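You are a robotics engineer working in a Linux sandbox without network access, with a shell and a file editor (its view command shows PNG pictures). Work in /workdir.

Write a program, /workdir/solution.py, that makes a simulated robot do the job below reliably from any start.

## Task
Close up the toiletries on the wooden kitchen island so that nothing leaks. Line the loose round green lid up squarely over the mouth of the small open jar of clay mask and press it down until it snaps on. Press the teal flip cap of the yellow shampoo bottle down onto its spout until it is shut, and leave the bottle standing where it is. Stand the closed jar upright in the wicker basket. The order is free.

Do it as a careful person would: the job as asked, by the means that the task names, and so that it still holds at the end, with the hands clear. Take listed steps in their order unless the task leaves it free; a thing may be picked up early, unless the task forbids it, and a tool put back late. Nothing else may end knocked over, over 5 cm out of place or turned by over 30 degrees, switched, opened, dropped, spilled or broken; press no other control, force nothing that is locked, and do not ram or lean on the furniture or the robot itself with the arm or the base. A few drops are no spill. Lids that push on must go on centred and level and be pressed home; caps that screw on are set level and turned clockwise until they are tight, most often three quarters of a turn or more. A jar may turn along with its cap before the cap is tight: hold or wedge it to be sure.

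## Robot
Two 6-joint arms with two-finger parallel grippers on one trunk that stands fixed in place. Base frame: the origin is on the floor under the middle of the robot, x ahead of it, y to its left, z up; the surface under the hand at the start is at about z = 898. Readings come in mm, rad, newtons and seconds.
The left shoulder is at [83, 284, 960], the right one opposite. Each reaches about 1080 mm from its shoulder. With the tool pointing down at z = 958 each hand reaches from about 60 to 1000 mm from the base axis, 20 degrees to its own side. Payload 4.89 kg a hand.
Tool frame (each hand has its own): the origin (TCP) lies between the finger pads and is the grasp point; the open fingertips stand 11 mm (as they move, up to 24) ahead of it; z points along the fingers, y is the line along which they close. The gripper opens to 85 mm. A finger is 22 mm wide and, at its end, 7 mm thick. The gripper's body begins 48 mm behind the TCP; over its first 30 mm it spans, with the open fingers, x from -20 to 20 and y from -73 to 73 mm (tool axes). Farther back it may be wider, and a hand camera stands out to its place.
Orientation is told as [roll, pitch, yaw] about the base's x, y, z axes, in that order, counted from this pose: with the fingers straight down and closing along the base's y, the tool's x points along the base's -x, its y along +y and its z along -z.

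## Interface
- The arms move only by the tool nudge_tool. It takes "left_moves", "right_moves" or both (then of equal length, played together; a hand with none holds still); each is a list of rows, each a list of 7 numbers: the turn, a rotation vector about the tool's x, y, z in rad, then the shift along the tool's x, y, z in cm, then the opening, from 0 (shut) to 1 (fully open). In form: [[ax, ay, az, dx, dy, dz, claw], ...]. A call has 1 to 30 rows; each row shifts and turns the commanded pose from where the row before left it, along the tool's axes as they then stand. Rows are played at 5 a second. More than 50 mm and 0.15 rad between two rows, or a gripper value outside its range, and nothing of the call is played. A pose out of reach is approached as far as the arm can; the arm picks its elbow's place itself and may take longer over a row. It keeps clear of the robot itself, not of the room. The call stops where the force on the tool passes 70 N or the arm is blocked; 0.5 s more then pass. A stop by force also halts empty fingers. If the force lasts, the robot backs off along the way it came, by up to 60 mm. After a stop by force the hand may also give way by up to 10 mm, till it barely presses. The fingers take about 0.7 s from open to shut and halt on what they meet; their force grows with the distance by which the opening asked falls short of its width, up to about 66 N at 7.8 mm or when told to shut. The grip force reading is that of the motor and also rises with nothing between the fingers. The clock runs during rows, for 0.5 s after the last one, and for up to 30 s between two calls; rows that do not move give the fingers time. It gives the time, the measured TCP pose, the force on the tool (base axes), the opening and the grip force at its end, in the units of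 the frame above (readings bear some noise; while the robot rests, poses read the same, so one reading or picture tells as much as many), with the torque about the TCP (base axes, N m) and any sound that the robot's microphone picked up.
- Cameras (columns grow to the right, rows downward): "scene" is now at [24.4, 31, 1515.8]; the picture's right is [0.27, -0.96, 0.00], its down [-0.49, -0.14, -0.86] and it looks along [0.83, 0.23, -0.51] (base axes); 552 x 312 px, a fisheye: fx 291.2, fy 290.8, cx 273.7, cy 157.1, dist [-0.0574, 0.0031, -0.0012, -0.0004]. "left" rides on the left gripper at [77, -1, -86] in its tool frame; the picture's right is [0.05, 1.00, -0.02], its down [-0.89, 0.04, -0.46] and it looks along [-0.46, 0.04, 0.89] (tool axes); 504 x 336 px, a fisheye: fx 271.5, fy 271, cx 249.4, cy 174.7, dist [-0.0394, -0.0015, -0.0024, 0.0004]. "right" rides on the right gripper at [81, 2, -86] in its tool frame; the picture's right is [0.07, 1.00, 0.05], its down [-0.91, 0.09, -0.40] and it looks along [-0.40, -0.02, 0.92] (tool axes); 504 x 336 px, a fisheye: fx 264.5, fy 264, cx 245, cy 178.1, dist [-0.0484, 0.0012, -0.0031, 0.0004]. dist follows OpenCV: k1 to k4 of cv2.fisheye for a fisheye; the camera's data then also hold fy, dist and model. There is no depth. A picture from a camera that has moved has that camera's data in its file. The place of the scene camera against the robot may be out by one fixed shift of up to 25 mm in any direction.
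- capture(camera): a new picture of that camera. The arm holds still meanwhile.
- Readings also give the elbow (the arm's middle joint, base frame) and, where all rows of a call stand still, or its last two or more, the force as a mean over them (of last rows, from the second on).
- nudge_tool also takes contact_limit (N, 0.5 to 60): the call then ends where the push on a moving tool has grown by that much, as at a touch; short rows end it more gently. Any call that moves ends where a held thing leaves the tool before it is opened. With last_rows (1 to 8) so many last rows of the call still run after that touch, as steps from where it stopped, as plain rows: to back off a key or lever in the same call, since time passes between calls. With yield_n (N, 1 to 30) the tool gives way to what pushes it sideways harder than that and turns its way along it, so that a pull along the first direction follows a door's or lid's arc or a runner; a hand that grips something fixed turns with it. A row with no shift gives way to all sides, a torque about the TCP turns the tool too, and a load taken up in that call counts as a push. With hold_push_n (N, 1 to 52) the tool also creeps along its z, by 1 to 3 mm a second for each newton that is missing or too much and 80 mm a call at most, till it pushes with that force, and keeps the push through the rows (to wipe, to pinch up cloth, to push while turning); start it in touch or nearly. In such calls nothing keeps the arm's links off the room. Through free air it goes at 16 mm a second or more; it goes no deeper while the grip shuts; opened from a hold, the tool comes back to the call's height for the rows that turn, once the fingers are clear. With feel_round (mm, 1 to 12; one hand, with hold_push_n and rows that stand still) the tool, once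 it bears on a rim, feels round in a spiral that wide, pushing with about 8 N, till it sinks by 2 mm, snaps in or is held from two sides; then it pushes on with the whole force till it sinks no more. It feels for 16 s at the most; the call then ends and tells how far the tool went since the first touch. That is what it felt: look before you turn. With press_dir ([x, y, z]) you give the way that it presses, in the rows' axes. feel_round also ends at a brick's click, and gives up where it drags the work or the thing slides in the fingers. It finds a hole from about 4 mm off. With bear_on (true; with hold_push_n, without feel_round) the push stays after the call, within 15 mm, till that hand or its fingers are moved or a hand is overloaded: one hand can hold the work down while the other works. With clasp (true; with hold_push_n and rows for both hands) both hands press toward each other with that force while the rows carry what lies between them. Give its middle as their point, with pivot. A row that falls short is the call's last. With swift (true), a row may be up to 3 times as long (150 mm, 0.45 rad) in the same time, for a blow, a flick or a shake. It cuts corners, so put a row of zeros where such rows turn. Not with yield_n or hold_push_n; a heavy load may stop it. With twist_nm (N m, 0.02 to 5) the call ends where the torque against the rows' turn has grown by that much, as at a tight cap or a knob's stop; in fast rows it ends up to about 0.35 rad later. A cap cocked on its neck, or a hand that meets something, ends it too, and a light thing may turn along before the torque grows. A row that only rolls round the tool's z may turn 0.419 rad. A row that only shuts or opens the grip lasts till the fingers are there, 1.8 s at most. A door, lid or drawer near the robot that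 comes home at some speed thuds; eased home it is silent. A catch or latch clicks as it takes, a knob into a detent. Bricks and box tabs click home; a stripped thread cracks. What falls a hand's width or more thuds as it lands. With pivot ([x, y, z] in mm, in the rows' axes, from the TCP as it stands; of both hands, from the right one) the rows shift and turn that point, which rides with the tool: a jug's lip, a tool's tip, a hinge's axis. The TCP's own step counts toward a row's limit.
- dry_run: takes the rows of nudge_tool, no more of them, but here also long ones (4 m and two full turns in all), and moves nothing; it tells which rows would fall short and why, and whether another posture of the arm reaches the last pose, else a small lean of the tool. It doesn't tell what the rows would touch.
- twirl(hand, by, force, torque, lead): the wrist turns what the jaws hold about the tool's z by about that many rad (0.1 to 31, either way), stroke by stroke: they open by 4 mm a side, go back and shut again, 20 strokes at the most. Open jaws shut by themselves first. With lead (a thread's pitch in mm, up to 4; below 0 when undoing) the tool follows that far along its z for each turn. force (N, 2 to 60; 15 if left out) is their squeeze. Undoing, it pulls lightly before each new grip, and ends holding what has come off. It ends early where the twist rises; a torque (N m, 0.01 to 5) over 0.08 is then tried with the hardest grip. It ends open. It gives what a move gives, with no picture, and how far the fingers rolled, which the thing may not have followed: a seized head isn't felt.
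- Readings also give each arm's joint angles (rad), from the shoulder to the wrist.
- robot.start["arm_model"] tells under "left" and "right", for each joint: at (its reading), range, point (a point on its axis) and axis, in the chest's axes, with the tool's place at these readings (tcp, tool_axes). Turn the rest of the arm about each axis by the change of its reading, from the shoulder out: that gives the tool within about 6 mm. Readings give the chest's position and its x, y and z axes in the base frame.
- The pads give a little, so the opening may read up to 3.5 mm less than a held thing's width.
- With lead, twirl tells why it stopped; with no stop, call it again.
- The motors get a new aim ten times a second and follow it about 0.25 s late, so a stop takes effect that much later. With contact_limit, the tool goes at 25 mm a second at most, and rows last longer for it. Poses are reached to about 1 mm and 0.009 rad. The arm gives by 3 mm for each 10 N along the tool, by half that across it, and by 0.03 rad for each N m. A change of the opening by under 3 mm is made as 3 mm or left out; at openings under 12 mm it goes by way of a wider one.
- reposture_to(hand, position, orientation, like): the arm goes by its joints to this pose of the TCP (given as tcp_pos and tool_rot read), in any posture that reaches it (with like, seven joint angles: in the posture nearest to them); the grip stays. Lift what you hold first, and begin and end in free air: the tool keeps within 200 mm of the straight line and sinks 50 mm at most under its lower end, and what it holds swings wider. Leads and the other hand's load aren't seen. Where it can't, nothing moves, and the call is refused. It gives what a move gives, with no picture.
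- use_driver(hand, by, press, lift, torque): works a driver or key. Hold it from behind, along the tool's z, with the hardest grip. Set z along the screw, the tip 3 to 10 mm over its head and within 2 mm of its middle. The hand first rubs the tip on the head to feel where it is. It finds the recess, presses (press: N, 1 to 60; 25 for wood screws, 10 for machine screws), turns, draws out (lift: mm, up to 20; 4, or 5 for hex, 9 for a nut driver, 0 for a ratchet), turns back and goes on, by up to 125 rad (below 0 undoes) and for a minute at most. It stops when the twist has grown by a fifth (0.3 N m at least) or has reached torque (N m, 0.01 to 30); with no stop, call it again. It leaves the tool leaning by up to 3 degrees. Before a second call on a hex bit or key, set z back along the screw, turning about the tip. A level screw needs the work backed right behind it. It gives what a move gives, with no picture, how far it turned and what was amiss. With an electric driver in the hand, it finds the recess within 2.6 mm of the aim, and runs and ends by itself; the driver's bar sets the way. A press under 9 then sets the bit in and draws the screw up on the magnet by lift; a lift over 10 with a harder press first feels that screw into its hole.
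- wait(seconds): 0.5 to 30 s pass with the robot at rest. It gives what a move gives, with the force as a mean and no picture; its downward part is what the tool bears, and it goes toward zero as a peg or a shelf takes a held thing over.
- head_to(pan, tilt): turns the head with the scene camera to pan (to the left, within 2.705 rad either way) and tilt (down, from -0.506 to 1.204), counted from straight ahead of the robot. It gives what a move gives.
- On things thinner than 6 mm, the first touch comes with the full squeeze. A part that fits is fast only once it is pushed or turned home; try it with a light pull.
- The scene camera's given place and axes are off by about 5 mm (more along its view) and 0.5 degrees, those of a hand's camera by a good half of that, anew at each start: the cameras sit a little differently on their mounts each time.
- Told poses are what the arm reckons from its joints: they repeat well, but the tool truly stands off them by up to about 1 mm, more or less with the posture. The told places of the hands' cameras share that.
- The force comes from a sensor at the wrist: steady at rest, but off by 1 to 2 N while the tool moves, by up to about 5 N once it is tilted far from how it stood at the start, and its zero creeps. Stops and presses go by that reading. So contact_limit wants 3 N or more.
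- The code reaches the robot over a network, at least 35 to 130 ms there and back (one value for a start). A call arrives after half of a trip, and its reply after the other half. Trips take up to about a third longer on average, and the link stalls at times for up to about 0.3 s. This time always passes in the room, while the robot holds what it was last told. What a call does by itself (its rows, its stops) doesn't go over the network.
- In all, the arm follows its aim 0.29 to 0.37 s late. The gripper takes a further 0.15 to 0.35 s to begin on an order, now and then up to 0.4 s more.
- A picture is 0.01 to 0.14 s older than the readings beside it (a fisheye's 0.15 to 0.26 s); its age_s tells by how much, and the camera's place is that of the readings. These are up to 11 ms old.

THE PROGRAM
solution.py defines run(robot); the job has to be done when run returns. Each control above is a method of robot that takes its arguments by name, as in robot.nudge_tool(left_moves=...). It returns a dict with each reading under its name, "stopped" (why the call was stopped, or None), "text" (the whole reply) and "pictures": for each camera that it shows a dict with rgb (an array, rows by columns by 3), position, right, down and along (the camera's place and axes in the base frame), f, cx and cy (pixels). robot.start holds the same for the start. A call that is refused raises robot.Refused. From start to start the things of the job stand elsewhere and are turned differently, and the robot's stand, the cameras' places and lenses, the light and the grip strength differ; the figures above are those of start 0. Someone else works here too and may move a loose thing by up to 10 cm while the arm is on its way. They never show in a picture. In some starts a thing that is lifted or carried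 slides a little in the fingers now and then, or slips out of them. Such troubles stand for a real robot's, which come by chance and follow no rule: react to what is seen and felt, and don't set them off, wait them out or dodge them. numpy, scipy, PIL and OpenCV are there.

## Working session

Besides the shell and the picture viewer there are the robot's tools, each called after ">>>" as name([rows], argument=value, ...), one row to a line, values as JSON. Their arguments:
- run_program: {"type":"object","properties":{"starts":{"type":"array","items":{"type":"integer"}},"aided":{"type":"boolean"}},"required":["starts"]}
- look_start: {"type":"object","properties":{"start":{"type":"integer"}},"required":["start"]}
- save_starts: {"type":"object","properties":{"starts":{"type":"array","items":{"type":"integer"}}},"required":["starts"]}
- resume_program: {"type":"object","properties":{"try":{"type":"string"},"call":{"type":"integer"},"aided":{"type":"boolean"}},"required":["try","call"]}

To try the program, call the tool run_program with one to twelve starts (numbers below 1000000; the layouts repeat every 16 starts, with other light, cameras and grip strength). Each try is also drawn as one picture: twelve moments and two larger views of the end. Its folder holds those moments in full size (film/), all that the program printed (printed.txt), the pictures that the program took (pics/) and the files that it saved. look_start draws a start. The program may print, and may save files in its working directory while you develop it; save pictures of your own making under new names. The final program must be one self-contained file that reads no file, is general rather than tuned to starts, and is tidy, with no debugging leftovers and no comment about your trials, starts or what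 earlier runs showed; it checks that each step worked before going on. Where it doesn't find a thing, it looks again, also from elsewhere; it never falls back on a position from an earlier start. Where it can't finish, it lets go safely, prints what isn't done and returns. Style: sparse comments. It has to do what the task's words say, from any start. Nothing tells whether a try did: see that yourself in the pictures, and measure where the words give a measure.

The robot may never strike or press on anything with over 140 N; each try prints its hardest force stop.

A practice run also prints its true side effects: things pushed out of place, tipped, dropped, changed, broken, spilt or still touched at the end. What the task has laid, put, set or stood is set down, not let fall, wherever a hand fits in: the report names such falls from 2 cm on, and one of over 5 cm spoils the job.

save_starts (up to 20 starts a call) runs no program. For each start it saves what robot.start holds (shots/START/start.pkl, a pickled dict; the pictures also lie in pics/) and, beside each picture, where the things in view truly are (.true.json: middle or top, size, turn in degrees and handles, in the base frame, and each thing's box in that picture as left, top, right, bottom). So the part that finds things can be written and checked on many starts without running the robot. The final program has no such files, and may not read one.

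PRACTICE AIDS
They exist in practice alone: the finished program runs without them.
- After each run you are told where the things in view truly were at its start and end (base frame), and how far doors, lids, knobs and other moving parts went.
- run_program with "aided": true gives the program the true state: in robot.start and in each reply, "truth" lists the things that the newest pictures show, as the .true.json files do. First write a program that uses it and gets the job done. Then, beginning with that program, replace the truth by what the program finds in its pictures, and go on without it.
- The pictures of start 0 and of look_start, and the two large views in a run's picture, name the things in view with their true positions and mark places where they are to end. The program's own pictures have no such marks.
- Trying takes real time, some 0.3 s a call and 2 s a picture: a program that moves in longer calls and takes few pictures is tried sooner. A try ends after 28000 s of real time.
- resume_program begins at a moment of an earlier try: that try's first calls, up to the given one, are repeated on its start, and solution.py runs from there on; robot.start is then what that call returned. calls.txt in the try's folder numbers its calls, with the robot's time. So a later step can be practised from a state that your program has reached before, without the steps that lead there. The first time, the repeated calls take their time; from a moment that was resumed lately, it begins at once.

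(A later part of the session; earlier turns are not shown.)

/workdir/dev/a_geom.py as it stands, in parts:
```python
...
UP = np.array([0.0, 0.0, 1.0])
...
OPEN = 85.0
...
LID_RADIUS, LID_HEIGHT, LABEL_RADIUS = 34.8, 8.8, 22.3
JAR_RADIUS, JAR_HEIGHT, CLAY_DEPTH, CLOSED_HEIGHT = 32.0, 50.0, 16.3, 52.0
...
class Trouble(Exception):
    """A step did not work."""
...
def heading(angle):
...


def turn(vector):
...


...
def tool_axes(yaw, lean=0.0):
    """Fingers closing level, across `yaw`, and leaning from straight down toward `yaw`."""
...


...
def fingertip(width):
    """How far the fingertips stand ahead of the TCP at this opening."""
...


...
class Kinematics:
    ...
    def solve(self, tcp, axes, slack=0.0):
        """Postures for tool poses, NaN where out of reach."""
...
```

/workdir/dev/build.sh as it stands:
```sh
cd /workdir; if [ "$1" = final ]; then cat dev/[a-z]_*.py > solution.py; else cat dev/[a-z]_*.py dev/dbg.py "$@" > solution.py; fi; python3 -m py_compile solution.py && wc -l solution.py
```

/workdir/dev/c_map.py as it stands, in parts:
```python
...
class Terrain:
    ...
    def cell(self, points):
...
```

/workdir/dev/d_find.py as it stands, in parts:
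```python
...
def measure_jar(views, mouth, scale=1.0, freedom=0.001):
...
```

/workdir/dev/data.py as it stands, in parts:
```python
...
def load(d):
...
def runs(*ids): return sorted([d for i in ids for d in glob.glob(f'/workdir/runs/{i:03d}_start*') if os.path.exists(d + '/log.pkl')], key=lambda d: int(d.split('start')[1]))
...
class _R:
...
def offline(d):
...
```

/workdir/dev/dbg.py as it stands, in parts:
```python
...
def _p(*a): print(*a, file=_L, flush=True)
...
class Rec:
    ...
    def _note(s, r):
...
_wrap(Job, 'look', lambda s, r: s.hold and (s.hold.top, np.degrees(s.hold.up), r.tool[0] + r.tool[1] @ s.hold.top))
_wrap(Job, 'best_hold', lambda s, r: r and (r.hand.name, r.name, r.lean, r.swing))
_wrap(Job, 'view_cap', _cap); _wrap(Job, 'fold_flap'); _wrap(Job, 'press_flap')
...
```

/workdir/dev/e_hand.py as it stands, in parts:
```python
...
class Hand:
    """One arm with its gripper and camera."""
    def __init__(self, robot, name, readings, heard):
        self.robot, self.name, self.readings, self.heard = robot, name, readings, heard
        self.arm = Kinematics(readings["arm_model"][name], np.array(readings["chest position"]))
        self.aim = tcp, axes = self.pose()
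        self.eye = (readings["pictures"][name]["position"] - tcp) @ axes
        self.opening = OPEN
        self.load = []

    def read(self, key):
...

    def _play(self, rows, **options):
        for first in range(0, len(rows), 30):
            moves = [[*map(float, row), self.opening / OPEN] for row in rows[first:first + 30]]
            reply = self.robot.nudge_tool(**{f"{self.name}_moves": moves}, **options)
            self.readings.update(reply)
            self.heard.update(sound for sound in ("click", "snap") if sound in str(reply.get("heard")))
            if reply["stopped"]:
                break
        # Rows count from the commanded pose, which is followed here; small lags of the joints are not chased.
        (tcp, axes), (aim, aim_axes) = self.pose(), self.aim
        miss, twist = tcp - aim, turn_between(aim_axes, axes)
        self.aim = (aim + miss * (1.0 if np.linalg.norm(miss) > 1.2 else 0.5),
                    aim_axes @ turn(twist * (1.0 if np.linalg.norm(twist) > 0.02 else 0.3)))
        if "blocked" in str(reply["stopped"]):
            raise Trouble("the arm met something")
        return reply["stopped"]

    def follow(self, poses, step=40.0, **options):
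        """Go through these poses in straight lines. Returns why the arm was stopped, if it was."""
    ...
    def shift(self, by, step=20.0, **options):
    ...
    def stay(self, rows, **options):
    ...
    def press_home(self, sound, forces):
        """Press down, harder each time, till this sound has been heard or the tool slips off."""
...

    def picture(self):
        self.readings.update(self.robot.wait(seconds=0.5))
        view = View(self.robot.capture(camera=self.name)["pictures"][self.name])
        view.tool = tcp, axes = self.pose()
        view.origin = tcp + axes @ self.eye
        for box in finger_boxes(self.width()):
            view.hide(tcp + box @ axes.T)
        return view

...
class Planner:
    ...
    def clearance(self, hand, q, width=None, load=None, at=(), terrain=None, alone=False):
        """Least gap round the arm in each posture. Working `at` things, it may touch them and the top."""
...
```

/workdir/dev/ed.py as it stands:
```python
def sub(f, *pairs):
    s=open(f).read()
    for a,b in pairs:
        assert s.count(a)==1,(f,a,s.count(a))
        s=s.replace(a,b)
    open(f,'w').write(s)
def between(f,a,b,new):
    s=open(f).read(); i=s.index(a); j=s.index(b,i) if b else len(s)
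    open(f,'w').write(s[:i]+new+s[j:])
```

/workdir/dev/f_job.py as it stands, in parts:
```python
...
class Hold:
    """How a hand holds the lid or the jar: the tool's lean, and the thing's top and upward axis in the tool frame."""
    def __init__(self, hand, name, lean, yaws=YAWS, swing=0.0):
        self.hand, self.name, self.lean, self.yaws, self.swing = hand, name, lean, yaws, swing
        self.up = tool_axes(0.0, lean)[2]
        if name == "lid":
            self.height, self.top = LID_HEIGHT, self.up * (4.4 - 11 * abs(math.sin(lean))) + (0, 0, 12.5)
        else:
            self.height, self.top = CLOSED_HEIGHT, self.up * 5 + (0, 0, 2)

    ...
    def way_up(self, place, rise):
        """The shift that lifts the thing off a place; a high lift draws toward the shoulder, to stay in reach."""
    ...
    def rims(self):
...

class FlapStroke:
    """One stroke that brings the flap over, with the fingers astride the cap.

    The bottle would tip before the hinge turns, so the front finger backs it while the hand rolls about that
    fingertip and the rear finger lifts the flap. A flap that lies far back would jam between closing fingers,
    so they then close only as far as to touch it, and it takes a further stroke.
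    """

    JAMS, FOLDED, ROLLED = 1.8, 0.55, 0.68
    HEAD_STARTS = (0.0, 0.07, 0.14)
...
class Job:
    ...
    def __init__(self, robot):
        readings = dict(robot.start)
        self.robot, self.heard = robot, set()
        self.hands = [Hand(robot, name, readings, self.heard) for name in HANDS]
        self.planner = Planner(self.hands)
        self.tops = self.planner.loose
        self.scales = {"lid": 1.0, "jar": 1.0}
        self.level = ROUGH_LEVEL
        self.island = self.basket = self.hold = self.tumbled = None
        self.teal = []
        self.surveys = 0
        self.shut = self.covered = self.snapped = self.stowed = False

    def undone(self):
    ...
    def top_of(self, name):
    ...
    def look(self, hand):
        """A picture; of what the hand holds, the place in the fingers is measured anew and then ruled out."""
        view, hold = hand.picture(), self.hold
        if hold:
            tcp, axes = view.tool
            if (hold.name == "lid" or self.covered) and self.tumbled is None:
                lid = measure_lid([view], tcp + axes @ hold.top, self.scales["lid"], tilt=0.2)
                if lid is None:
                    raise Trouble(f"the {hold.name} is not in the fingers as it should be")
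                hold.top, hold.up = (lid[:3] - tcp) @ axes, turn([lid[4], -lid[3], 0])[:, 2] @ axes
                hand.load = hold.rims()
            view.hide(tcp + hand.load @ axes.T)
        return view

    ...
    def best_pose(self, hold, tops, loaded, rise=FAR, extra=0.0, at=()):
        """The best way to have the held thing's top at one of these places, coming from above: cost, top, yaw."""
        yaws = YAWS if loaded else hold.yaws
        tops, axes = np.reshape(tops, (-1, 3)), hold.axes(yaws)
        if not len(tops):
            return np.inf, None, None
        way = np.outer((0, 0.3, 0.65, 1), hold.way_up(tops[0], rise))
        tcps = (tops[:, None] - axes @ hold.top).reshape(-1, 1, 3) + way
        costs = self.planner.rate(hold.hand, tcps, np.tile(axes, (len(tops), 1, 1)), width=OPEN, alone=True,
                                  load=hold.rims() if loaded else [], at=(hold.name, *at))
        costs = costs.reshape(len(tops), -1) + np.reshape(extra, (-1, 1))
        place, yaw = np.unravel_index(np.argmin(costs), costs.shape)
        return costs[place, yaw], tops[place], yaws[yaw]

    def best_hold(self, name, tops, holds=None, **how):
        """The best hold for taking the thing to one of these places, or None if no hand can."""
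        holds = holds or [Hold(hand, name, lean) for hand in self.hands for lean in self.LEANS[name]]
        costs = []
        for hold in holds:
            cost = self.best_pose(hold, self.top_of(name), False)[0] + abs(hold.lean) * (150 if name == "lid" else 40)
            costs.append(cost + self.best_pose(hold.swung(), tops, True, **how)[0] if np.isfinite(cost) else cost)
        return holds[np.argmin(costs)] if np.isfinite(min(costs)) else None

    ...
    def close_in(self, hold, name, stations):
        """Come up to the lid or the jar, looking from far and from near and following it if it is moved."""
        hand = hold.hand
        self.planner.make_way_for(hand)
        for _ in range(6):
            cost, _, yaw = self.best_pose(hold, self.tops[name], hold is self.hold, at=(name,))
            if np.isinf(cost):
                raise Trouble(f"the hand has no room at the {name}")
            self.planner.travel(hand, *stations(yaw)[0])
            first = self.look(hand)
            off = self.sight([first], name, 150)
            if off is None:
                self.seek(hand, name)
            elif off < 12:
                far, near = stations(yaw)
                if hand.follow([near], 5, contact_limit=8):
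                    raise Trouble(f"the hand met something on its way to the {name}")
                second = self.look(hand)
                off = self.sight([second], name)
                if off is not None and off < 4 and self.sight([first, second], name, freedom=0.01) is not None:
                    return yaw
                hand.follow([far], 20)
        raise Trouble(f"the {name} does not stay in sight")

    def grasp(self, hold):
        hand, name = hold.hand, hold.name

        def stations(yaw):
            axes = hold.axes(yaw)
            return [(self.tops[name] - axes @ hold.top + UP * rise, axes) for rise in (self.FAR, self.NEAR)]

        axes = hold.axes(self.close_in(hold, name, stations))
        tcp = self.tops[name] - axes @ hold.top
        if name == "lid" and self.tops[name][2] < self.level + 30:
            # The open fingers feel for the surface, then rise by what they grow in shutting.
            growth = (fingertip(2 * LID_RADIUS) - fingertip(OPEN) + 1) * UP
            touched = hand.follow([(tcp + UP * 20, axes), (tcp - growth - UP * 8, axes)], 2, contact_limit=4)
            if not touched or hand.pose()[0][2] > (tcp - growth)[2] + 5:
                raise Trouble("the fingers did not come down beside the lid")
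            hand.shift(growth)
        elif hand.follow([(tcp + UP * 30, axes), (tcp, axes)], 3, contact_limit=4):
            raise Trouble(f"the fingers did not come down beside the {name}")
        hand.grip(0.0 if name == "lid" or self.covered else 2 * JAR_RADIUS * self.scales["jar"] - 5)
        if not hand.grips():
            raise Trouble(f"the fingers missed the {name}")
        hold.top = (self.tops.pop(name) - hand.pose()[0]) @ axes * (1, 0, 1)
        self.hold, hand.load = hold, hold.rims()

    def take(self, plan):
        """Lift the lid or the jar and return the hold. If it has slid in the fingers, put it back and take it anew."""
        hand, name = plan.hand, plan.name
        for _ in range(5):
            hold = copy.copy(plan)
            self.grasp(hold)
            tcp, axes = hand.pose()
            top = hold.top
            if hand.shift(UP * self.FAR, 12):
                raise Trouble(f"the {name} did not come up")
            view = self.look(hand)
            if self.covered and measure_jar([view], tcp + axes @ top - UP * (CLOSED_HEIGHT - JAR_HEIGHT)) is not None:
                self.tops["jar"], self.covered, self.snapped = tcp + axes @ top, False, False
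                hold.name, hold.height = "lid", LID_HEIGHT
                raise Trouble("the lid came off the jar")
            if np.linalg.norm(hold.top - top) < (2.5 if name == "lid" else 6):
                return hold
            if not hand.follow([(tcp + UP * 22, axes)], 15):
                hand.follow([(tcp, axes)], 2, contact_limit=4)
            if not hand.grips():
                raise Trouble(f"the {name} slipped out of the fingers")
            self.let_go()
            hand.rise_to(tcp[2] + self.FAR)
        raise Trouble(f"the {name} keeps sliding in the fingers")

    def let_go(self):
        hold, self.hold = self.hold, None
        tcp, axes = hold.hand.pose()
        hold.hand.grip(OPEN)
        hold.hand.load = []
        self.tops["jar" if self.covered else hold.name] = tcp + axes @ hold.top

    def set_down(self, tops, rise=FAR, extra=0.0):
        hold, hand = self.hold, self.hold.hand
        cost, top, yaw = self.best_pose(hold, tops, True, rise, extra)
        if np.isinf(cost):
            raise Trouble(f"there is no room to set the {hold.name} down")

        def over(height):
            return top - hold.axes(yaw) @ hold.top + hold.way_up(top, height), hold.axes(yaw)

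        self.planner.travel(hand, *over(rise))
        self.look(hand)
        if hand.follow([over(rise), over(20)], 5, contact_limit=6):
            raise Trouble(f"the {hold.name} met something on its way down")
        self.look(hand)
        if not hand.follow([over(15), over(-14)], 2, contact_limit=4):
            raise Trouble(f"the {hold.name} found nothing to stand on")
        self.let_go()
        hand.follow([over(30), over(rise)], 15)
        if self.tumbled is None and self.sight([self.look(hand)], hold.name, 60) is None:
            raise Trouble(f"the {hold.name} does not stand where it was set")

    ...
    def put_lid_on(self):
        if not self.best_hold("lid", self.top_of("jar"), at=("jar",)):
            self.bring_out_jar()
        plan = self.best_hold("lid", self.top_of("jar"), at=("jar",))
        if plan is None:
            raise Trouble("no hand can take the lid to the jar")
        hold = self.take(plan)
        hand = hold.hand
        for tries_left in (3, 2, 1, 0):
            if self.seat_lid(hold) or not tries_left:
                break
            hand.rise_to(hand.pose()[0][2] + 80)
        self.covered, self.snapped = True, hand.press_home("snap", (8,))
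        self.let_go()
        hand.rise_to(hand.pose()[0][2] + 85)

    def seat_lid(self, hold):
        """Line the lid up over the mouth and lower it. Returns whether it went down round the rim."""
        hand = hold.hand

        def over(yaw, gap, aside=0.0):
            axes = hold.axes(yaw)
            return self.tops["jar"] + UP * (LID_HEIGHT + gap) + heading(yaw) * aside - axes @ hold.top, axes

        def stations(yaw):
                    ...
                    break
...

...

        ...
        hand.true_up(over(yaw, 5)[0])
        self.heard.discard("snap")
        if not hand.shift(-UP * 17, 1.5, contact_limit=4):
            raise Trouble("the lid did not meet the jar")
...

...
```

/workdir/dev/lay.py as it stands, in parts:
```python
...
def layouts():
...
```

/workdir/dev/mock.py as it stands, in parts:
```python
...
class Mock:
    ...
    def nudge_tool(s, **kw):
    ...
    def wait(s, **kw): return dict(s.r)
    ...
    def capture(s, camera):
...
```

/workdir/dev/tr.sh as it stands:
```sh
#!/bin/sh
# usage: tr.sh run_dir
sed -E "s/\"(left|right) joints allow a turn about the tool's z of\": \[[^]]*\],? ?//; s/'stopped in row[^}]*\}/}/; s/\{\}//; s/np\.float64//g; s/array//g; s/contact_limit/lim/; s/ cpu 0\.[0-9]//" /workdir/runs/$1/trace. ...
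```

>>> resume_program(try="036_start234", call=140, aided=true)

```text
start 234: the program ran to its end; ended at 303 s after 33 calls; force stops 0; side effects: cream jar/cap is still touched; picture: runs/040_start234/film.png
truly, at the start (base frame, mm): clay mask jar middle [624.0, -181.0, 921.0], turned 176.0 degrees; junior shampoo bottle flip lid middle [947.0, 61.0, 1112.0], turned to 103.3 degrees (shut 0.0, open 150.0); cart basket top [1020.0, -274.0, 902.0], turned 49.0 degrees
truly, at the end (base frame, mm): clay mask jar middle [621.0, -179.0, 921.0], turned 176.0 degrees; junior shampoo bottle flip lid middle [925.0, 42.0, 1097.0], turned to -0.0 degrees (shut 0.0, open 150.0); lid middle [624.0, -181.0, 953.0], turned -70.0 degrees; right island basket middle [612.0, -80.0, 693.0], slid to 0.0 (shut 0.0, open 240.0); junior shampoo bottle middle [925.0, 42.0, 994.0], turned -49.0 degrees; pies and tarts cookbook middle [795.0, 162.0, 1022.0], turned -108.0 degrees; wicker basket middle [1020.0, -274.0, 965.0], turned 49.0 degrees; left island basket middle [832.0, 112.0, 693.0], slid to 0.0 (shut 0.0, open 240.0)
truly, parts that move: junior shampoo bottle flip lid turns from 0 (shut) to 150 (open) degrees: 103.3 at the start, -0 to 103.3 on the way, -0 at the end; right island basket slides from 0 (shut) to 240 (open) mm: 0 at the start, 0 to 0 on the way, 0 at the end; left island basket slides from 0 (shut) to 240 (open) mm: 0 at the start, 0 to 0 on the way, 0 at the end
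```

```bash
cd /workdir && sh dev/tr.sh 040_start234 | cut -c1-200; sh dev/tr.sh 036_start234 | sed -n '122,132p' | cut -c1-330
```

```text
1 pic -1 lid[624.0, -181.0, 945.0] t0 jar[624.0, -181.0, 921.0] t0 bot[925.0, 42.0, 994.0] t0 flap[925.0, 42.0, 1097.0] t-0.0
2 t260 r 3  [ 623.7 -181.4  945.1] F [-0.1 -0.4 -1.1] w 70.9 84  
3 t262 r 3  [ 623.8 -181.4  945.2] F [-0.2 -0.3 -4.1] w 70.9 85  
4 t263 r 3  [ 623.9 -181.4  945.2] F [ 0.1 -0.3 -4.2] w 70.9 84  
5 t264 r 3  [ 624.2 -181.3  947.1] F [-0.3  0.1 -3.5] w 70.9 85  
6 t266 r 3  [ 624.2 -181.3  947. ] F [ 0.1  0.1 -4.2] w 70.9 84  
7 t267 r 3  [ 624.6 -181.4  948.9] F [ 0.2 -0.3 -3.9] w 70.9 84  
8 t269 r 3  [ 624.5 -181.4  948.9] F [ 0.  -0.4 -4.2] w 70.9 84  
9 t270 r 3  [ 623.6 -181.1  950.2] F [-0.6 -1.4 -4.5] w 70.9 84  
10 t272 r 3  [ 623.6 -181.1  950.3] F [-0.1 -0.6 -4.2] w 70.9 84  
** jerk 2
11 t273 r 1  [ 624.  -181.2  952.1] F [ 0.  -0.8 -3.8] w 70.9 84  
12 t274 r 3  [ 624.  -181.2  952.1] F [-0.7 -0.9 -3.7] w 70.9 84  
13 t275 r 1  [ 624.1 -181.1  950.4] F [-1.2 -0.7 -3.9] w 70.9 84  
** jerk 4
14 t276 r 1  [ 624.1 -181.1  954.4] F [ 0.7 -0.4 -3.5] w 70.9 84  
15 t277 r 3  [ 624.2 -181.1  954.5] F [ 0.9 -0.7 -3.3] w 70.9 84  
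16 t279 r 2  [ 623.9 -180.9  950.4] F [-0.2 -0.6 -3.4] w 70.9 84  
** jerk 6
17 t280 r 1  [ 623.7 -181.5  957.5] F [-0.6 -0.3 -3.7] w 70.9 84  
18 t281 r 3  [ 624.  -181.4  957.3] F [-0.4 -0.2 -4.3] w 70.9 84  
19 t282 r 3  [ 624.3 -181.5  951.9] F [ 0.1 -0.7 -2.6] w 70.9 84  
** jerk 8
20 t283 r 1  [ 624.  -181.4  959.9] F [-0.5 -0.7 -3.4] w 70.9 84  
21 t285 r 3  [ 624.  -181.4  959.8] F [-0.1 -0.4 -3.2] w 70.9 84  
22 t286 r 4  [ 623.4 -181.4  951.1] F [ 0.  -0.8 -3.1] w 70.9 83  
** jerk 12
23 t288 r 1  [ 623.6 -181.1  963.9] F [-0.3 -1.2 -3.6] w 70.6 83  
24 t289 r 3  [ 623.7 -181.1  963.9] F [-0.5 -0.7 -3.8] w 70.6 84  
25 t291 r 6  [ 623.8 -181.9  952. ] F [-0.6 -1.1 -3.4] w 70.6 84  
** jerk 16
26 t292 r 1  [ 623.5 -181.9  968.3] F [-0.1 -0.6 -1. ] w 70.6 84 {'heard': 'pop'} 
27 t293 r 3  [ 623.7 -181.9  968. ] F [ 0.2 -0.5 -0.9] w 70.6 84  
28 t296 r 8  [ 623.6 -181.7  952. ] F [-0.2 -1.5 -0.2] w 70.6 84  
** jerk 24
29 t297 r 1  [ 622.8 -181.7  975.9] F [ 0.2 -1.2 -1.5] w 70.6 84  
30 t298 r 3  [ 623.2 -181.9  976. ] F [ 0.2 -1.3 -1.2] w 70.6 83  
31 t302 r 12  [ 623.3 -182.1  952.8] F [ 0.7 -0.8 -0.3] w 70.6 84  
33 pic 0 lid[624.0, -181.0, 953.0] t1 jar[621.0, -179.0, 921.0] t0 bot[925.0, 42.0, 994.0] t0 flap[925.0, 42.0, 1097.0] t-0.0
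126 pic 32 lid[590.0, -215.0, 972.0] t1 jar[624.0, -181.0, 921.0] t0 bot[925.0, 42.0, 994.0] t0 flap[925.0, 42.0, 1097.0] t-0.0
  >> look (([0.5, 0.1, 8.7]), ([  0.5,  -0.1, -57.3]), ([ 590.4, -215.4,  975.9]))
  >> sight (0.1, {'jar': ([ 624.7, -181. ,  945.9])}, {'lid': 0.997, 'jar': 1.0})
  >> sight (0.1, {'jar': ([ 624.6, -181.1,  945.6])}, {'lid': 0.997, 'jar': 1.003})
127 t235 r 16 {'lim': 5} [ 624.2 -182.2  967.2] F [ 0.2 -0.7  0.5] w 72.0 84  
128 t236 r 1  [ 624.2 -181.2  967.6] F [-0.1 -0.4 -0.4] w 72.0 85  
129 t239 r 12 {'lim': 4} [ 624.4 -181.4  958.4] F [-0.7 -1.   0.7] w 72.0 85  stopped in row 10 (right hand): touch
130 t241 r 1 {'hold_push_n': 8, 'feel_round': 3, 'press_dir': [-0.006523739898886597, -0.0011084354847291863, 0.9999781058545735]} [ 624.4 -181.3  956.9] F [-0.4 -0.5  0.6] w 72.0 85 {'the right tool went since the first touch': [-0.2, -0.1, -0.7], 'heard': 'snap'} stopped in row 1 (right hand): it sank and bears again, or is he
  >> seat_lid True
131 t242 r 1  [ 624.4 -181.3  956.9] F [-0.9 -0.1  0.2] w 85.3 0  
132 t244 r 6  [ 624.4 -181.2 1042.2] F [ 0.  -0.4 -0.3] w 85.3 0  
```

```bash
cd /workdir && cat > dev/x5.py <<'EOF'


def _run(robot):
    R = dict(robot.start); R['arm_model'] = _AM; R['pictures'] = {h: robot.capture(camera=h)['pictures'][h] for h in ('right',)}
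    heard = set(); hand = Hand(robot, 'right', R, heard); hand.opening = 0.0
    hand.shift(UP * 4, 1); hand.shift(UP * 26, 3)
    tcp, axes = hand.aim
    for a in (0.15, 0.3, 0.5):
        _p('** tilt', a)
        hand.follow([(tcp, turn(axes[:, 1] * b) @ axes) for b in np.linspace(0, a, 15)]); hand.stay(2)
        hand.follow([(tcp, turn(axes[:, 1] * b) @ axes) for b in np.linspace(a, 0, 15)])
    for a in (0.04, 0.08, 0.14):
        _p('** spin', a)
        hand.follow([(tcp, turn(UP * a * k) @ axes) for k in (1, 2, 3)]); hand.follow([(tcp, turn(UP * a * k) @ axes) for k in (2, 1, 0)])
    for j in (4, 8, 12, 16, 24):
        _p('** side jerk', j)
        hand.shift(heading(0.0) * j, 50); hand.shift(-heading(0.0) * j, 2)
    hand.picture()
EOF
sh dev/build.sh /tmp/am.py dev/x5.py
```

```text
1639 solution.py
```

>>> resume_program(try="036_start234", call=140, aided=true)

```text
start 234: the program ran to its end; ended at 315 s after 30 calls; force stops 0; side effects: cream jar/cap is still touched; picture: runs/041_start234/film.png
truly, at the start (base frame, mm): clay mask jar middle [624.0, -181.0, 921.0], turned 176.0 degrees; junior shampoo bottle flip lid middle [947.0, 61.0, 1112.0], turned to 103.3 degrees (shut 0.0, open 150.0); cart basket top [1020.0, -274.0, 902.0], turned 49.0 degrees
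truly, at the end (base frame, mm): clay mask jar middle [640.0, -170.0, 921.0], turned 176.0 degrees; junior shampoo bottle flip lid middle [925.0, 42.0, 1097.0], turned to -0.0 degrees (shut 0.0, open 150.0); lid middle [620.0, -183.0, 982.0], turned -71.0 degrees; right island basket middle [612.0, -80.0, 693.0], slid to 0.0 (shut 0.0, open 240.0); junior shampoo bottle middle [925.0, 42.0, 994.0], turned -49.0 degrees; pies and tarts cookbook middle [795.0, 162.0, 1022.0], turned -108.0 degrees; wicker basket middle [1020.0, -274.0, 965.0], turned 49.0 degrees
truly, parts that move: junior shampoo bottle flip lid turns from 0 (shut) to 150 (open) degrees: 103.3 at the start, -0 to 103.3 on the way, -0 at the end; right island basket slides from 0 (shut) to 240 (open) mm: 0 at the start, 0 to 0 on the way, 0 at the end; left island basket slides from 0 (shut) to 240 (open) mm: 0 at the start, 0 to 0 on the way, 0 at the end
```

```bash
cd /workdir && sh dev/tr.sh 041_start234 | cut -c1-200
```

```text
1 pic -1 lid[624.0, -181.0, 945.0] t0 jar[624.0, -181.0, 921.0] t0 bot[925.0, 42.0, 994.0] t0 flap[925.0, 42.0, 1097.0] t-0.0
2 t260 r 4  [ 624.1 -181.5  947.9] F [ 0.3 -0.8 -3.7] w 70.9 84  
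3 t263 r 9  [ 623.9 -181.1  974.4] F [-0.7 -0.4 -3.4] w 70.9 84  
** tilt 0.15
4 t267 r 15  [ 624.  -182.   975.9] F [ 0.5 -0.8 -1.7] w 70.9 84 {'heard': 'pop'} 
5 t268 r 2  [ 623.9 -182.   975.5] F [ 0.3 -0.8 -1.5] w 70.9 84  
6 t272 r 15  [ 623.4 -180.5  973.9] F [-0.3 -0.3 -1.2] w 70.9 84  
** tilt 0.3
7 t276 r 15  [ 623.6 -181.3  973.9] F [-1.1 -0.3 -0.7] w 70.6 81  
8 t277 r 2  [ 623.6 -181.4  973.9] F [-1.4 -0.1 -0.6] w 70.6 82  
9 t281 r 15  [ 624.5 -180.9  975. ] F [ 0.1 -1.3 -0.7] w 70.6 82  
** tilt 0.5
10 t285 r 15  [ 623.7 -181.7  974.7] F [-2.1 -0.6 -0.5] w 70.6 82  
11 t286 r 2  [ 623.6 -181.7  974.5] F [-2.1 -0.5 -0.4] w 70.6 82  
12 t290 r 15  [ 624.1 -181.1  974.1] F [-0.7 -0.8 -1. ] w 70.6 82  
** spin 0.04
13 t291 r 3  [ 624.4 -181.1  974.2] F [-1.  -1.8 -1.2] w 70.6 82  
14 t292 r 3  [ 624.  -181.1  973.7] F [-0.5 -0.6 -0.6] w 70.6 82  
** spin 0.08
15 t294 r 3  [ 623.8 -181.9  974.1] F [-0.3 -0.8 -1.8] w 70.6 82  
16 t295 r 3  [ 624.3 -181.8  974. ] F [ 0.2 -0.6 -1. ] w 70.6 82  
** spin 0.14
17 t297 r 3  [ 624.3 -181.6  974.1] F [-0.8 -0.6 -1.6] w 70.6 83  
18 t298 r 3  [ 623.9 -181.4  974.3] F [-0.5 -1.1 -0.7] w 69.8 81  
** side jerk 4
19 t299 r 1  [ 628.1 -181.2  974.6] F [-0.9 -0.4 -2. ] w 69.8 81  
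20 t300 r 2  [ 624.3 -181.4  974.3] F [ 0.4 -0.6 -0.3] w 69.8 81  
** side jerk 8
21 t301 r 1  [ 631.7 -180.6  973.6] F [-0.4 -0.7 -0.7] w 69.8 81  
22 t303 r 4  [ 624.2 -180.7  973.6] F [ 0.7 -0.3 -0.7] w 69.8 81  
** side jerk 12
23 t304 r 1  [ 635.8 -180.8  973.6] F [-0.2 -0.5 -0.8] w 69.8 81  
24 t306 r 6  [ 624.3 -180.5  973.7] F [ 0.7 -0.6 -0.3] w 69.8 81  
** side jerk 16
25 t307 r 1  [ 640.1 -180.7  973.8] F [-0.6 -0.6 -0.7] w 69.8 81  
26 t309 r 8  [ 623.5 -180.9  973.8] F [-0.3 -0.1 -0.8] w 69.8 81  
** side jerk 24
27 t310 r 1  [ 647.8 -180.7  973.4] F [ 0.2 -0.5 -0.5] w 69.8 81  
28 t314 r 12  [ 623.5 -180.8  974.2] F [ 1.  -0.7 -0.3] w 69.8 81  
30 pic 0 lid[620.0, -183.0, 982.0] t3 jar[640.0, -170.0, 921.0] t0 bot[925.0, 42.0, 994.0] t0 flap[925.0, 42.0, 1097.0] t-0.0
```

```bash
cd /workdir && cat dev/lay.py dev/stow.py; sed -n 1,74p dev/data.py | grep -n "def " ; sh dev/build.sh
```

```text
exec(open('/workdir/dev/data.py').read())
def layouts():
    seen={}
    for d in runs(21)+runs(18)+runs(12):
        n=int(d.split('start')[1])%16
        seen.setdefault(n,d)
    return [seen[n] for n in sorted(seen)]
if __name__=='__main__' and len(sys.argv)>1 and sys.argv[1]=='show':
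  for d in layouts():
    job,vs,T=offline(d)
    g=lambda n:(tuple(int(x) for x in T[n]['centre'][:2]),T[n].get('yaw')) if n in T and 'centre' in T[n] else T.get(n)
    print(d[-7:],g('junior shampoo bottle'),T['junior shampoo bottle flip lid']['now'],g('clay mask jar'),g('lid'),[g(n) for n in T if 'basket' in n], len(T))
  print(T.keys())
exec(open('/workdir/dev/data.py').read())
seen=set()
for d in runs(18)+runs(12)+runs(10):
    n=int(d.split('start')[1])%16
    if n in seen or n not in (6,9,12,14,15,10): continue
    seen.add(n)
    job,vs,T=offline(d); job.tops.pop('lid'); job.covered=True
    for lim,st in ((66,2),):
      inset=job.basket[::st,::st]; places=job.planner.terrain.grid[::st,::st][inset>lim]+UP*(CLOSED_HEIGHT+3)
      how={"rise":175.0,"extra":np.maximum(110-inset[inset>lim],0)/4}; out=[]; t=time.process_time()
      for h in job.hands:
        for lean in (0.6,0.4,0.2,0,-.2,-.3,-.4,-.5,-.6,-.7,-.8,-.9):
            H=Hold(h,'jar',lean); b,top,yaw=job.best_pose(H,places,True,**how)
            if np.isfinite(b):
                ax=H.axes(yaw); q=h.arm.solve(top-ax@H.top+np.outer((0,.3,.65,1),H.way_up(top,175)),np.array([ax]*4))
                g=job.planner.clearance(h,q,width=OPEN,alone=True,load=H.rims(),at=('jar',))
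                out.append(f"{h.name[0]}{lean}:{b:.0f}(i{job.basket[job.planner.terrain.cell(top)]:.0f} g{g.min():.0f} e{q[0,2]:.2f},{q[-1,2]:.2f})")
      print(f'{n:2d}',lim,' '.join(out),round(time.process_time()-t,1))
3:def load(d):
12:def tile(ims, cols, out='/tmp/m.png', labels=None):
23:def heat(h, lo=-20, hi=300):
27:def runs(*ids): return sorted([d for i in ids for d in glob.glob(f'/workdir/runs/{i:03d}_start*') if os.path.exists(d + '/log.pkl')], key=lambda d: int(d.split('start')[1]))
28:def drawmap(ter, T=None, k=3):
30:    def px(p): return (((np.asarray(p)[..., :2] - ter.LOW) / ter.CELL + .5) * k)[..., ::-1].astype(np.int32)
38:def overlay(v, shape, p, half=70, k=3):
49:def toolview(V):
54:def calib0(vs):
62:def offline(d):
72:def true_cap(T):
1618 solution.py
```

```bash
cd /workdir && cat > dev/body.py <<'EOF'
exec(open('/workdir/dev/lay.py').read())
if not os.path.exists('/tmp/real.pkl'):
    L=[]
    for d in layouts():
        job,vs,T=offline(d); L.append((d,job.robot.start,job.planner.terrain,job.basket,dict(job.tops),job.level))
    pickle.dump(L,open('/tmp/real.pkl','wb'))
def real():
    for d,st,ter,basket,tops,level in pickle.load(open('/tmp/real.pkl','rb')):
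        r=_R(); r.start=st; job=Job(r); job.planner.terrain=ter; job.basket=basket; job.tops.update(tops); job.level=level
        yield int(d.split('start')[1])%16,job
if sys.argv[1:]==['body']:
  for n,job in real():
    lid=job.tops.pop('lid'); job.covered=True
    inset=job.basket[::2,::2]; places=job.planner.terrain.grid[::2,::2][inset>68]+UP*(CLOSED_HEIGHT+3)
    how={"rise":175.0,"extra":np.maximum(110-inset[inset>68],0)/4}; out=[]
    for h in job.hands:
        for lean in (-.7,-.8,-.9,.7,.8):
            H=Hold(h,'jar',lean); H.top=H.up*(CLOSED_HEIGHT-3-11*abs(math.sin(lean)))+(0,0,fingertip(62))
            a=job.best_pose(H,job.tops['jar'],False)[0]; b=job.best_pose(H,places,True,**how)[0]
            if np.isfinite(b): out.append(f"{h.name[0]}{lean}:{a:.0f}+{b:.0f}")
    job.covered=False; job.tops['lid']=lid
    H=job.best_hold('jar',places,**how); inb=None
    if H:
        job.tops['jar']=job.best_pose(H,places,True,**how)[1]; L=job.best_hold('lid',job.tops['jar'],at=('jar',),rise=175.); inb=L and (L.hand.name,L.lean)
    print(n,' '.join(out),'| lidhold',H and H.lean,'| in basket',inb,flush=True)
EOF
time python3 dev/body.py body
```

```text
0 l-0.7:7+20 l-0.8:7+40 l-0.9:8+80 l0.7:20+19 l0.8:inf+62 r-0.7:inf+27 r-0.8:inf+50 r0.7:inf+44 | lidhold 0.4 | in basket ('left', -0.3)
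1 r-0.7:7+7 r-0.8:7+12 r-0.9:8+35 r0.7:59+21 r0.8:inf+88 | lidhold 0.0 | in basket ('right', 0.0)
2 r-0.7:6+13 r-0.8:6+33 r-0.9:7+51 r0.7:45+18 r0.8:inf+76 | lidhold 0.0 | in basket ('right', 0.0)
3 r-0.7:15+37 r-0.8:8+72 r0.7:58+54 r0.8:inf+82 | lidhold -0.8 | in basket None
4 r-0.7:6+19 r-0.8:7+40 r-0.9:7+93 r0.7:82+40 | lidhold 0.0 | in basket ('right', 0.0)
5 l-0.7:5+45 l-0.8:6+86 l0.7:49+62 r-0.7:7+6 r-0.8:7+7 r-0.9:7+23 r0.7:56+26 | lidhold 0.2 | in basket ('right', 0.0)
6 l-0.7:5+97 r-0.7:4+88 | lidhold -0.4 | in basket None
7 r-0.7:inf+8 r-0.8:inf+23 r-0.9:inf+57 r0.7:inf+25 | lidhold -0.6 | in basket ('right', -0.15)
8 r-0.7:6+8 r-0.8:7+20 r-0.9:7+49 r0.7:35+20 r0.8:inf+88 | lidhold 0.0 | in basket ('right', 0.0)
9 r-0.7:6+90 | lidhold -0.4 | in basket None
10 r-0.7:4+57 r0.7:40+80 | lidhold -0.4 | in basket ('right', 0.3)
11 l-0.7:6+25 l-0.8:7+47 l0.7:47+25 l0.8:inf+73 r-0.7:7+6 r-0.8:7+11 r-0.9:7+27 r0.7:77+27 | lidhold 0.0 | in basket ('right', 0.15)
12  | lidhold -0.3 | in basket None
13 r-0.7:6+14 r-0.8:7+26 r-0.9:7+48 r0.7:22+17 r0.8:inf+73 | lidhold 0.0 | in basket ('right', 0.0)
14 r-0.7:7+91 | lidhold -0.4 | in basket None
15  | lidhold -0.6 | in basket None
real	0m29.075s
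user	0m26.693s
sys	0m1.112s
```

```bash
cd /workdir && cat > /tmp/b2.py <<'EOF'
exec(open('/workdir/dev/body.py').read())
def body(h,lean,low=2.5):
    H=Hold(h,'jar',lean); l=abs(lean)
    short=17+11/math.cos(l)-(43.2-low-11*math.sin(l))*math.tan(l)
    H.top=(UP*(CLOSED_HEIGHT-low-11*math.sin(l))+heading(0.)*np.sign(lean)*short)@tool_axes(0.,lean)+(0,0,fingertip(62)); return H
for n,job in real():
    if n not in (3,6,7,9,10,12,14,15): continue
    lid=job.tops.pop('lid'); job.covered=True
    for lim in (68,52):
      inset=job.basket[::2,::2]; places=job.planner.terrain.grid[::2,::2][inset>lim]+UP*(CLOSED_HEIGHT+3)
      how={"rise":175.0,"extra":np.maximum(110-inset[inset>lim],0)/4}; out=[]
      for h in job.hands:
        for lean in (-.55,-.6,-.65,-.7,-.8,.6,.7):
            H=body(h,lean); a=job.best_pose(H,job.tops['jar'],False)[0]; b,top,yaw=job.best_pose(H,places,True,**how)
            if np.isfinite(b):
                ax=H.axes(yaw); q=h.arm.solve(top-ax@H.top+np.outer((0,.3,.65,1),H.way_up(top,175)),np.array([ax]*4))
                g=job.planner.clearance(h,q,width=OPEN,alone=True,load=H.rims(),at=('jar',))
                out.append(f"{h.name[0]}{lean}:{a:.0f}+{b:.0f}(i{job.basket[job.planner.terrain.cell(top)]:.0f} g{g.min():.0f}@{g.argmin()} e{q[0,2]:.2f} o{q[0,3]:.1f} a{q[0,4]:.1f})")
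      print(n,lim,' '.join(out),flush=True)
EOF
python3 /tmp/b2.py
```

```text
3 68 r-0.55:inf+20(i104 g35@1 e0.57 o0.1 a0.5) r-0.6:inf+24(i104 g31@0 e0.61 o0.1 a0.6) r-0.65:18+29(i113 g29@0 e0.51 o0.2 a0.6) r-0.7:13+39(i113 g22@0 e0.55 o0.2 a0.7) r-0.8:9+71(i112 g11@0 e0.48 o0.2 a0.8) r0.6:inf+60(i91 g19@1 e0.42 o0.2 a0.6) r0.7:60+58(i102 g15@1 e0.53 o0.2 a0.7)
3 52 r-0.55:inf+20(i104 g35@1 e0.57 o0.1 a0.5) r-0.6:inf+24(i104 g31@0 e0.61 o0.1 a0.6) r-0.65:18+29(i113 g29@0 e0.51 o0.2 a0.6) r-0.7:13+40(i113 g22@0 e0.55 o0.2 a0.7) r-0.8:9+71(i112 g11@0 e0.48 o0.2 a0.8) r0.6:inf+60(i91 g19@1 e0.42 o0.2 a0.6) r0.7:60+59(i102 g15@1 e0.53 o0.2 a0.7)
6 68 l-0.55:4+91(i133 g7@0 e0.37 o0.5 a-0.3) l-0.6:4+80(i140 g11@0 e0.27 o0.5 a-0.3) l-0.65:5+79(i136 g11@0 e0.28 o0.6 a-0.3) l-0.7:5+91(i127 g8@0 e0.26 o0.6 a-0.3) r-0.55:4+51(i137 g17@0 e0.88 o0.5 a0.2) r-0.6:4+55(i109 g17@1 e0.51 o0.3 a0.6) r-0.65:4+67(i109 g12@0 e0.56 o0.3 a0.6) r-0.7:4+83(i109 g7@0 e0.61 o0.3 a0.6) r0.6:6+84(i101 g10@1 e0.41 o0.3 a0.5)
6 52 l-0.55:4+91(i133 g7@0 e0.37 o0.5 a-0.3) l-0.6:4+80(i140 g11@0 e0.27 o0.5 a-0.3) l-0.65:5+79(i136 g11@0 e0.28 o0.6 a-0.3) l-0.7:5+91(i127 g8@0 e0.26 o0.6 a-0.3) r-0.55:4+51(i137 g17@0 e0.88 o0.5 a0.2) r-0.6:4+55(i109 g17@1 e0.51 o0.3 a0.6) r-0.65:4+67(i109 g12@0 e0.56 o0.3 a0.6) r-0.7:4+83(i109 g7@0 e0.61 o0.3 a0.6) r0.6:6+83(i101 g10@1 e0.41 o0.3 a0.5)
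7 68 r-0.55:inf+7(i116 g47@0 e0.91 o0.1 a0.5) r-0.6:88+7(i111 g46@1 e0.76 o-0.1 a0.6) r-0.65:inf+8(i111 g45@1 e0.77 o-0.1 a0.6) r-0.7:inf+8(i111 g44@1 e0.77 o-0.2 a0.7) r-0.8:inf+24(i95 g32@0 e0.79 o-0.2 a0.8) r0.6:88+11(i113 g40@0 e0.93 o0.1 a0.6) r0.7:inf+27(i111 g28@0 e0.62 o-0.1 a-0.7)
7 52 r-0.55:inf+7(i116 g47@0 e0.91 o0.1 a0.5) r-0.6:88+7(i111 g46@1 e0.76 o-0.1 a0.6) r-0.65:inf+8(i111 g45@1 e0.77 o-0.1 a0.6) r-0.7:inf+8(i111 g44@1 e0.77 o-0.2 a0.7) r-0.8:inf+24(i95 g32@0 e0.79 o-0.2 a0.8) r0.6:88+11(i113 g40@0 e0.93 o0.1 a0.6) r0.7:inf+27(i111 g28@0 e0.62 o-0.1 a-0.7)
9 68 r-0.55:6+63(i109 g13@0 e0.55 o0.3 a0.5) r-0.6:6+75(i109 g9@0 e0.60 o0.3 a0.5) r-0.65:6+89(i109 g5@0 e0.65 o0.4 a0.6) r-0.7:6+91(i88 g7@0 e0.51 o0.2 a0.7)
9 52 r-0.55:6+63(i109 g13@0 e0.55 o0.3 a0.5) r-0.6:6+75(i109 g9@0 e0.60 o0.3 a0.5) r-0.65:6+89(i109 g5@0 e0.65 o0.4 a0.6) r-0.7:6+91(i88 g7@0 e0.51 o0.2 a0.7)
10 68 r-0.55:4+35(i106 g28@0 e0.45 o0.1 a0.5) r-0.6:4+42(i108 g21@0 e0.54 o0.3 a0.5) r-0.65:4+46(i96 g21@0 e0.52 o0.1 a0.6) r-0.7:4+58(i107 g17@0 e0.41 o0.1 a0.7) r0.6:4+77(i85 g13@1 e0.47 o0.1 a0.6) r0.7:42+84(i83 g11@0 e0.38 o0.2 a0.7)
10 52 r-0.55:4+35(i106 g28@0 e0.45 o0.1 a0.5) r-0.6:4+42(i108 g21@0 e0.54 o0.3 a0.5) r-0.65:4+46(i96 g21@0 e0.52 o0.1 a0.6) r-0.7:4+58(i107 g17@0 e0.41 o0.1 a0.7) r0.6:4+76(i85 g13@1 e0.47 o0.1 a0.6) r0.7:42+84(i83 g11@0 e0.38 o0.2 a0.7)
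12 68 r-0.55:6+82(i95 g8@0 e0.64 o0.4 a0.4) r-0.6:5+87(i118 g5@0 e0.76 o0.5 a0.3) r-0.65:6+92(i126 g4@0 e0.71 o0.6 a0.4)
12 52 r-0.55:6+82(i95 g8@0 e0.64 o0.4 a0.4) r-0.6:5+87(i118 g5@0 e0.76 o0.5 a0.3) r-0.65:6+92(i126 g4@0 e0.71 o0.6 a0.4)
14 68 r-0.55:4+42(i116 g20@0 e0.64 o0.4 a0.4) r-0.6:5+59(i116 g14@0 e0.69 o0.4 a0.5) r-0.65:6+78(i82 g10@0 e0.55 o0.3 a0.6) r-0.7:7+86(i71 g9@0 e0.71 o0.3 a0.6) r0.6:4+69(i82 g14@2 e0.50 o0.3 a0.6) r0.7:35+98(i82 g4@0 e0.60 o0.3 a0.6)
14 52 r-0.55:4+42(i116 g20@0 e0.64 o0.4 a0.4) r-0.6:5+59(i116 g14@0 e0.69 o0.4 a0.5) r-0.65:6+78(i82 g10@0 e0.55 o0.3 a0.6) r-0.7:7+86(i71 g9@0 e0.71 o0.3 a0.6) r0.6:4+68(i82 g14@2 e0.50 o0.3 a0.6) r0.7:35+98(i82 g4@0 e0.60 o0.3 a0.6)
15 68 l-0.55:4+67(i114 g12@0 e0.60 o0.4 a0.4) l-0.6:4+78(i114 g9@1 e0.46 o0.3 a0.5) l-0.65:4+93(i98 g5@0 e0.56 o0.3 a0.6) r-0.55:4+64(i114 g15@1 e0.44 o0.4 a0.4) r-0.6:4+68(i126 g11@0 e0.70 o0.5 a0.3) r-0.65:4+87(i114 g5@0 e0.70 o0.6 a0.3)
15 52 l-0.55:4+67(i114 g12@0 e0.60 o0.4 a0.4) l-0.6:4+78(i114 g9@1 e0.46 o0.3 a0.5) l-0.65:4+93(i98 g5@0 e0.56 o0.3 a0.6) r-0.55:4+64(i114 g15@1 e0.44 o0.4 a0.4) r-0.6:4+69(i126 g11@0 e0.70 o0.5 a0.3) r-0.65:4+87(i114 g5@0 e0.70 o0.6 a0.3)
```

```bash
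cd /workdir && mkdir -p bak/v036 && cp dev/[a-z]_*.py bak/v036/ && python3 - <<'EOF'
exec(open('dev/ed.py').read())
sub('dev/f_job.py',
('''        self.up = tool_axes(0.0, lean)[2]
        if name == "lid":
''','''        self.up = tool_axes(0.0, lean)[2]
        self.cost, self.depth = abs(lean) * (150 if name == "lid" else 40), 0.0
        if name == "lid":
'''),
('''class FlapStroke:
''','''class BodyHold(Hold):
    """Spares a lid that may not bear the jar's weight: the fingers lean in under its rim, their tips just off the ground."""

    LEANS = (-0.6, -0.65, -0.7, -0.8, -0.9)

    def __init__(self, hand, lean):
        super().__init__(hand, "jar", lean)
        short = np.interp(lean, (-0.8, -0.6), (0, 5))
        self.top = (-short, 0, CLOSED_HEIGHT - 2.5 + 11 * math.sin(lean)) @ self.axes(0.0) + (0, 0, fingertip(62))
        self.cost, self.depth = 8 * short - 150, 28.0


class FlapStroke:
'''),
('''        self.shut = self.covered = self.snapped = self.stowed = False
''','''        self.shut = self.covered = self.snapped = self.slack = self.stowed = False
'''),
('''        holds = holds or [Hold(hand, name, lean) for hand in self.hands for lean in self.LEANS[name]]
        costs = []
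        for hold in holds:
            cost = self.best_pose(hold, self.top_of(name), False)[0] + abs(hold.lean) * (150 if name == "lid" else 40)
''','''        if holds is None:
            holds = [Hold(hand, name, lean) for hand in self.hands for lean in self.LEANS[name]]
            if self.snapped and self.slack:
                holds += [BodyHold(hand, lean) for hand in self.hands for lean in BodyHold.LEANS]
        costs = []
        for hold in holds:
            cost = self.best_pose(hold, self.top_of(name), False)[0] + hold.cost
'''),
('''            return [(self.tops[name] - axes @ hold.top + UP * rise, axes) for rise in (self.FAR, self.NEAR)]
''','''            return [(self.tops[name] - axes @ hold.top + UP * (hold.depth + rise), axes)
                    for rise in (self.FAR, self.NEAR)]
'''),
('''            cost, _, yaw = self.best_pose(hold, self.tops[name], hold is self.hold, at=(name,))
''','''            cost, _, yaw = self.best_pose(hold, self.tops[name], hold is self.hold, at=(name,))
'''),
('''        way = np.outer((0, 0.3, 0.65, 1), hold.way_up(tops[0], rise))
''','''        way = np.outer((0, 0.3, 0.65, 1), hold.way_up(tops[0], rise) + UP * (0 if loaded else hold.depth))
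'''),
('''            top = hold.top
            if hand.shift(UP * self.FAR, 12):
                raise Trouble(f"the {name} did not come up")
            view = self.look(hand)
            if self.covered and measure_jar([view], tcp + axes @ top - UP * (CLOSED_HEIGHT - JAR_HEIGHT)) is not None:
                self.tops["jar"], self.covered, self.snapped = tcp + axes @ top, False, False
                hold.name, hold.height = "lid", LID_HEIGHT
                raise Trouble("the lid came off the jar")
''','''            top, tare = hold.top, hand.weight
            if hand.shift(UP * self.FAR, 8):
                raise Trouble(f"the {name} did not come up")
            self.look(hand)
            if self.covered and not self.snapped and hand.weight < tare + 1:
                self.lid_came_off()
'''),
('''    def let_go(self):
''','''    def lid_came_off(self):
        self.covered, self.snapped, self.slack = False, False, True
        if not self.hold.depth:
            self.hold.name, self.hold.height = "lid", LID_HEIGHT
        raise Trouble("the lid came off the jar")

    def let_go(self):
'''),
('''            tcp, axes = view.tool
            if (hold.name''','''            tcp, axes = view.tool
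            if self.covered and "pop" in self.heard:
                self.lid_came_off()
            if (hold.name'''),
('''        self.hold, hand.load = hold, hold.rims()
''','''        self.hold, hand.load = hold, hold.rims()
        self.heard.discard("pop")
'''),
('''hand.follow([over(30), over(rise)], 15)''','''hand.follow([over(30 + hold.depth), over(rise)], 15)'''),
('''        self.covered, self.snapped = True, hand.press_home("snap", (8,))
''','''        self.covered, self.snapped = True, hand.press_home("snap", (8,))
        self.slack |= self.snapped
'''),
)
sub('dev/e_hand.py',
('''            reply = self.robot.nudge_tool(**{f"{self.name}_moves": moves}, **options)
            self.readings.update(reply)
            self.heard.update(sound for sound in ("click", "snap") if sound in str(reply.get("heard")))
''','''            reply = self.robot.nudge_tool(**{f"{self.name}_moves": moves}, **options)
            self._note(reply)
'''),
('''    def _play(self''','''    def _note(self, reply):
        self.readings.update(reply)
        self.heard.update(sound for sound in ("click", "snap", "pop") if sound in str(reply.get("heard")))

    def _play(self'''),
('''        self.readings.update(self.robot.wait(seconds=0.5))
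''','''        self._note(self.robot.wait(seconds=0.5))
        self.weight = -self.read("force")[2]
'''),
('''        self.opening = OPEN
        self.load = []
''','''        self.opening, self.weight = OPEN, 0.0
        self.load = []
'''),
('''    def picture(self):
''','''    def picture(self):
        """A view, taken at rest; the rest also serves to weigh what the tool bears."""
'''),
)
EOF
sh dev/build.sh; python3 - <<'EOF'
exec(open('/workdir/dev/data.py').read())
first=True
for d in runs(36,24):
    log,_,_=pickle.load(open(d+'/log.pkl','rb'))
    if first: print({k:v for k,v in log[-1][2].items() if 'force' in k}); first=False
    out=[]
    for a,b in zip(log,log[1:]):
        h=b[0]
        if h!='scene' and a[0]==h and a[2][h+'_grip_width']>80 and 55<b[2][h+'_grip_width']<78: out.append(round(a[2][h+'_force'][2]-b[2][h+'_force'][2],1))
    print(d[-8:],out)
EOF
```

```text
1648 solution.py
{'left_force': [-0.9, -0.7, 0.2], 'left_mean force': [-0.75, -0.6, 0.17], 'left_grasp_force': 0.0, 'right_force': [0.1, 0.5, -1.0], 'right_mean force': [-0.1, 0.43, -0.86], 'right_grasp_force': 0.1}
_start29 [0.9, 4.6]
_start42 [0.7, 2.9]
_start64 [0.7, 2.6]
_start65 [0.5, 3.4]
_start66 [0.0, 3.8]
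_start67 [-0.7, 1.1, 1.8]
_start68 [0.7, 1.4]
_start69 [0.6, 3.2]
_start70 [1.0, 1.2]
_start71 [0.6, 0.5, 5.3]
_start72 [0.2, 2.3]
_start73 [0.3, 2.2]
_start74 [0.5, 2.5]
_start75 [0.5, 2.3]
start220 [0.7, 2.1]
start221 [1.2, 1.2, 1.3, 1.2]
start222 [0.8, 1.6]
start223 [0.6, 2.1]
start227 [2.4, 1.6]
start228 [0.6, 2.2]
start229 [1.2, 2.9]
start231 [0.7, 1.7]
start234 [0.7, 0.9, 0.2, 0.6, 0.6, 4.6, 1.4]
start235 [0.4, 2.9]
```

```bash
cd /workdir && python3 - <<'EOF'
exec(open('dev/ed.py').read())
sub('dev/f_job.py',
('''            top, tare = hold.top, hand.weight
''','''            top = hold.top
'''),
('''            if self.covered and not self.snapped and hand.weight < tare + 1:
                self.lid_came_off()
''',''),
('''        if not self.hold.depth:
''','''        self.heard.clear()
        if self.hold and not isinstance(self.hold, BodyHold):
'''),
('''            if self.covered and "pop" in self.heard:
                self.lid_came_off()
''',''),
('''        view, hold = hand.picture(), self.hold
''','''        view, hold = hand.picture(), self.hold
        if self.covered and "pop" in self.heard:
            self.lid_came_off()
'''),
('''        self.heard.discard("pop")
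''',''),
('''        self.heard.discard("snap")
''','''        self.heard.clear()
'''),
('''            raise Trouble(f"the {hold.name} found nothing to stand on")
''','''            if self.covered:
                self.lid_came_off()
            raise Trouble(f"the {hold.name} found nothing to stand on")
'''),
('''    """Spares a lid that may not bear the jar's weight: the fingers lean in under its rim, their tips just off the ground."""
''','''    """Spares a lid that may not bear the jar: the fingers lean in under its rim, their tips just off the ground."""
'''),
)
sub('dev/e_hand.py',
('''        self.weight = -self.read("force")[2]
''',''),
('''        self.opening, self.weight = OPEN, 0.0
''','''        self.opening = OPEN
'''),
('''        """A view, taken at rest; the rest also serves to weigh what the tool bears."""
''',''),
)
sub('dev/dbg.py',("(r.hand.name, r.name, r.lean, r.swing)","(r.hand.name, r.name, r.lean, r.swing, r.depth)"))
EOF
cat > dev/slack.py <<'EOF'
_ji = Job.__init__
def _init(s, r): _ji(s, r); s.slack = True; s.shut = True
Job.__init__ = _init
EOF
sh dev/build.sh dev/slack.py
```

```text
1649 solution.py
```

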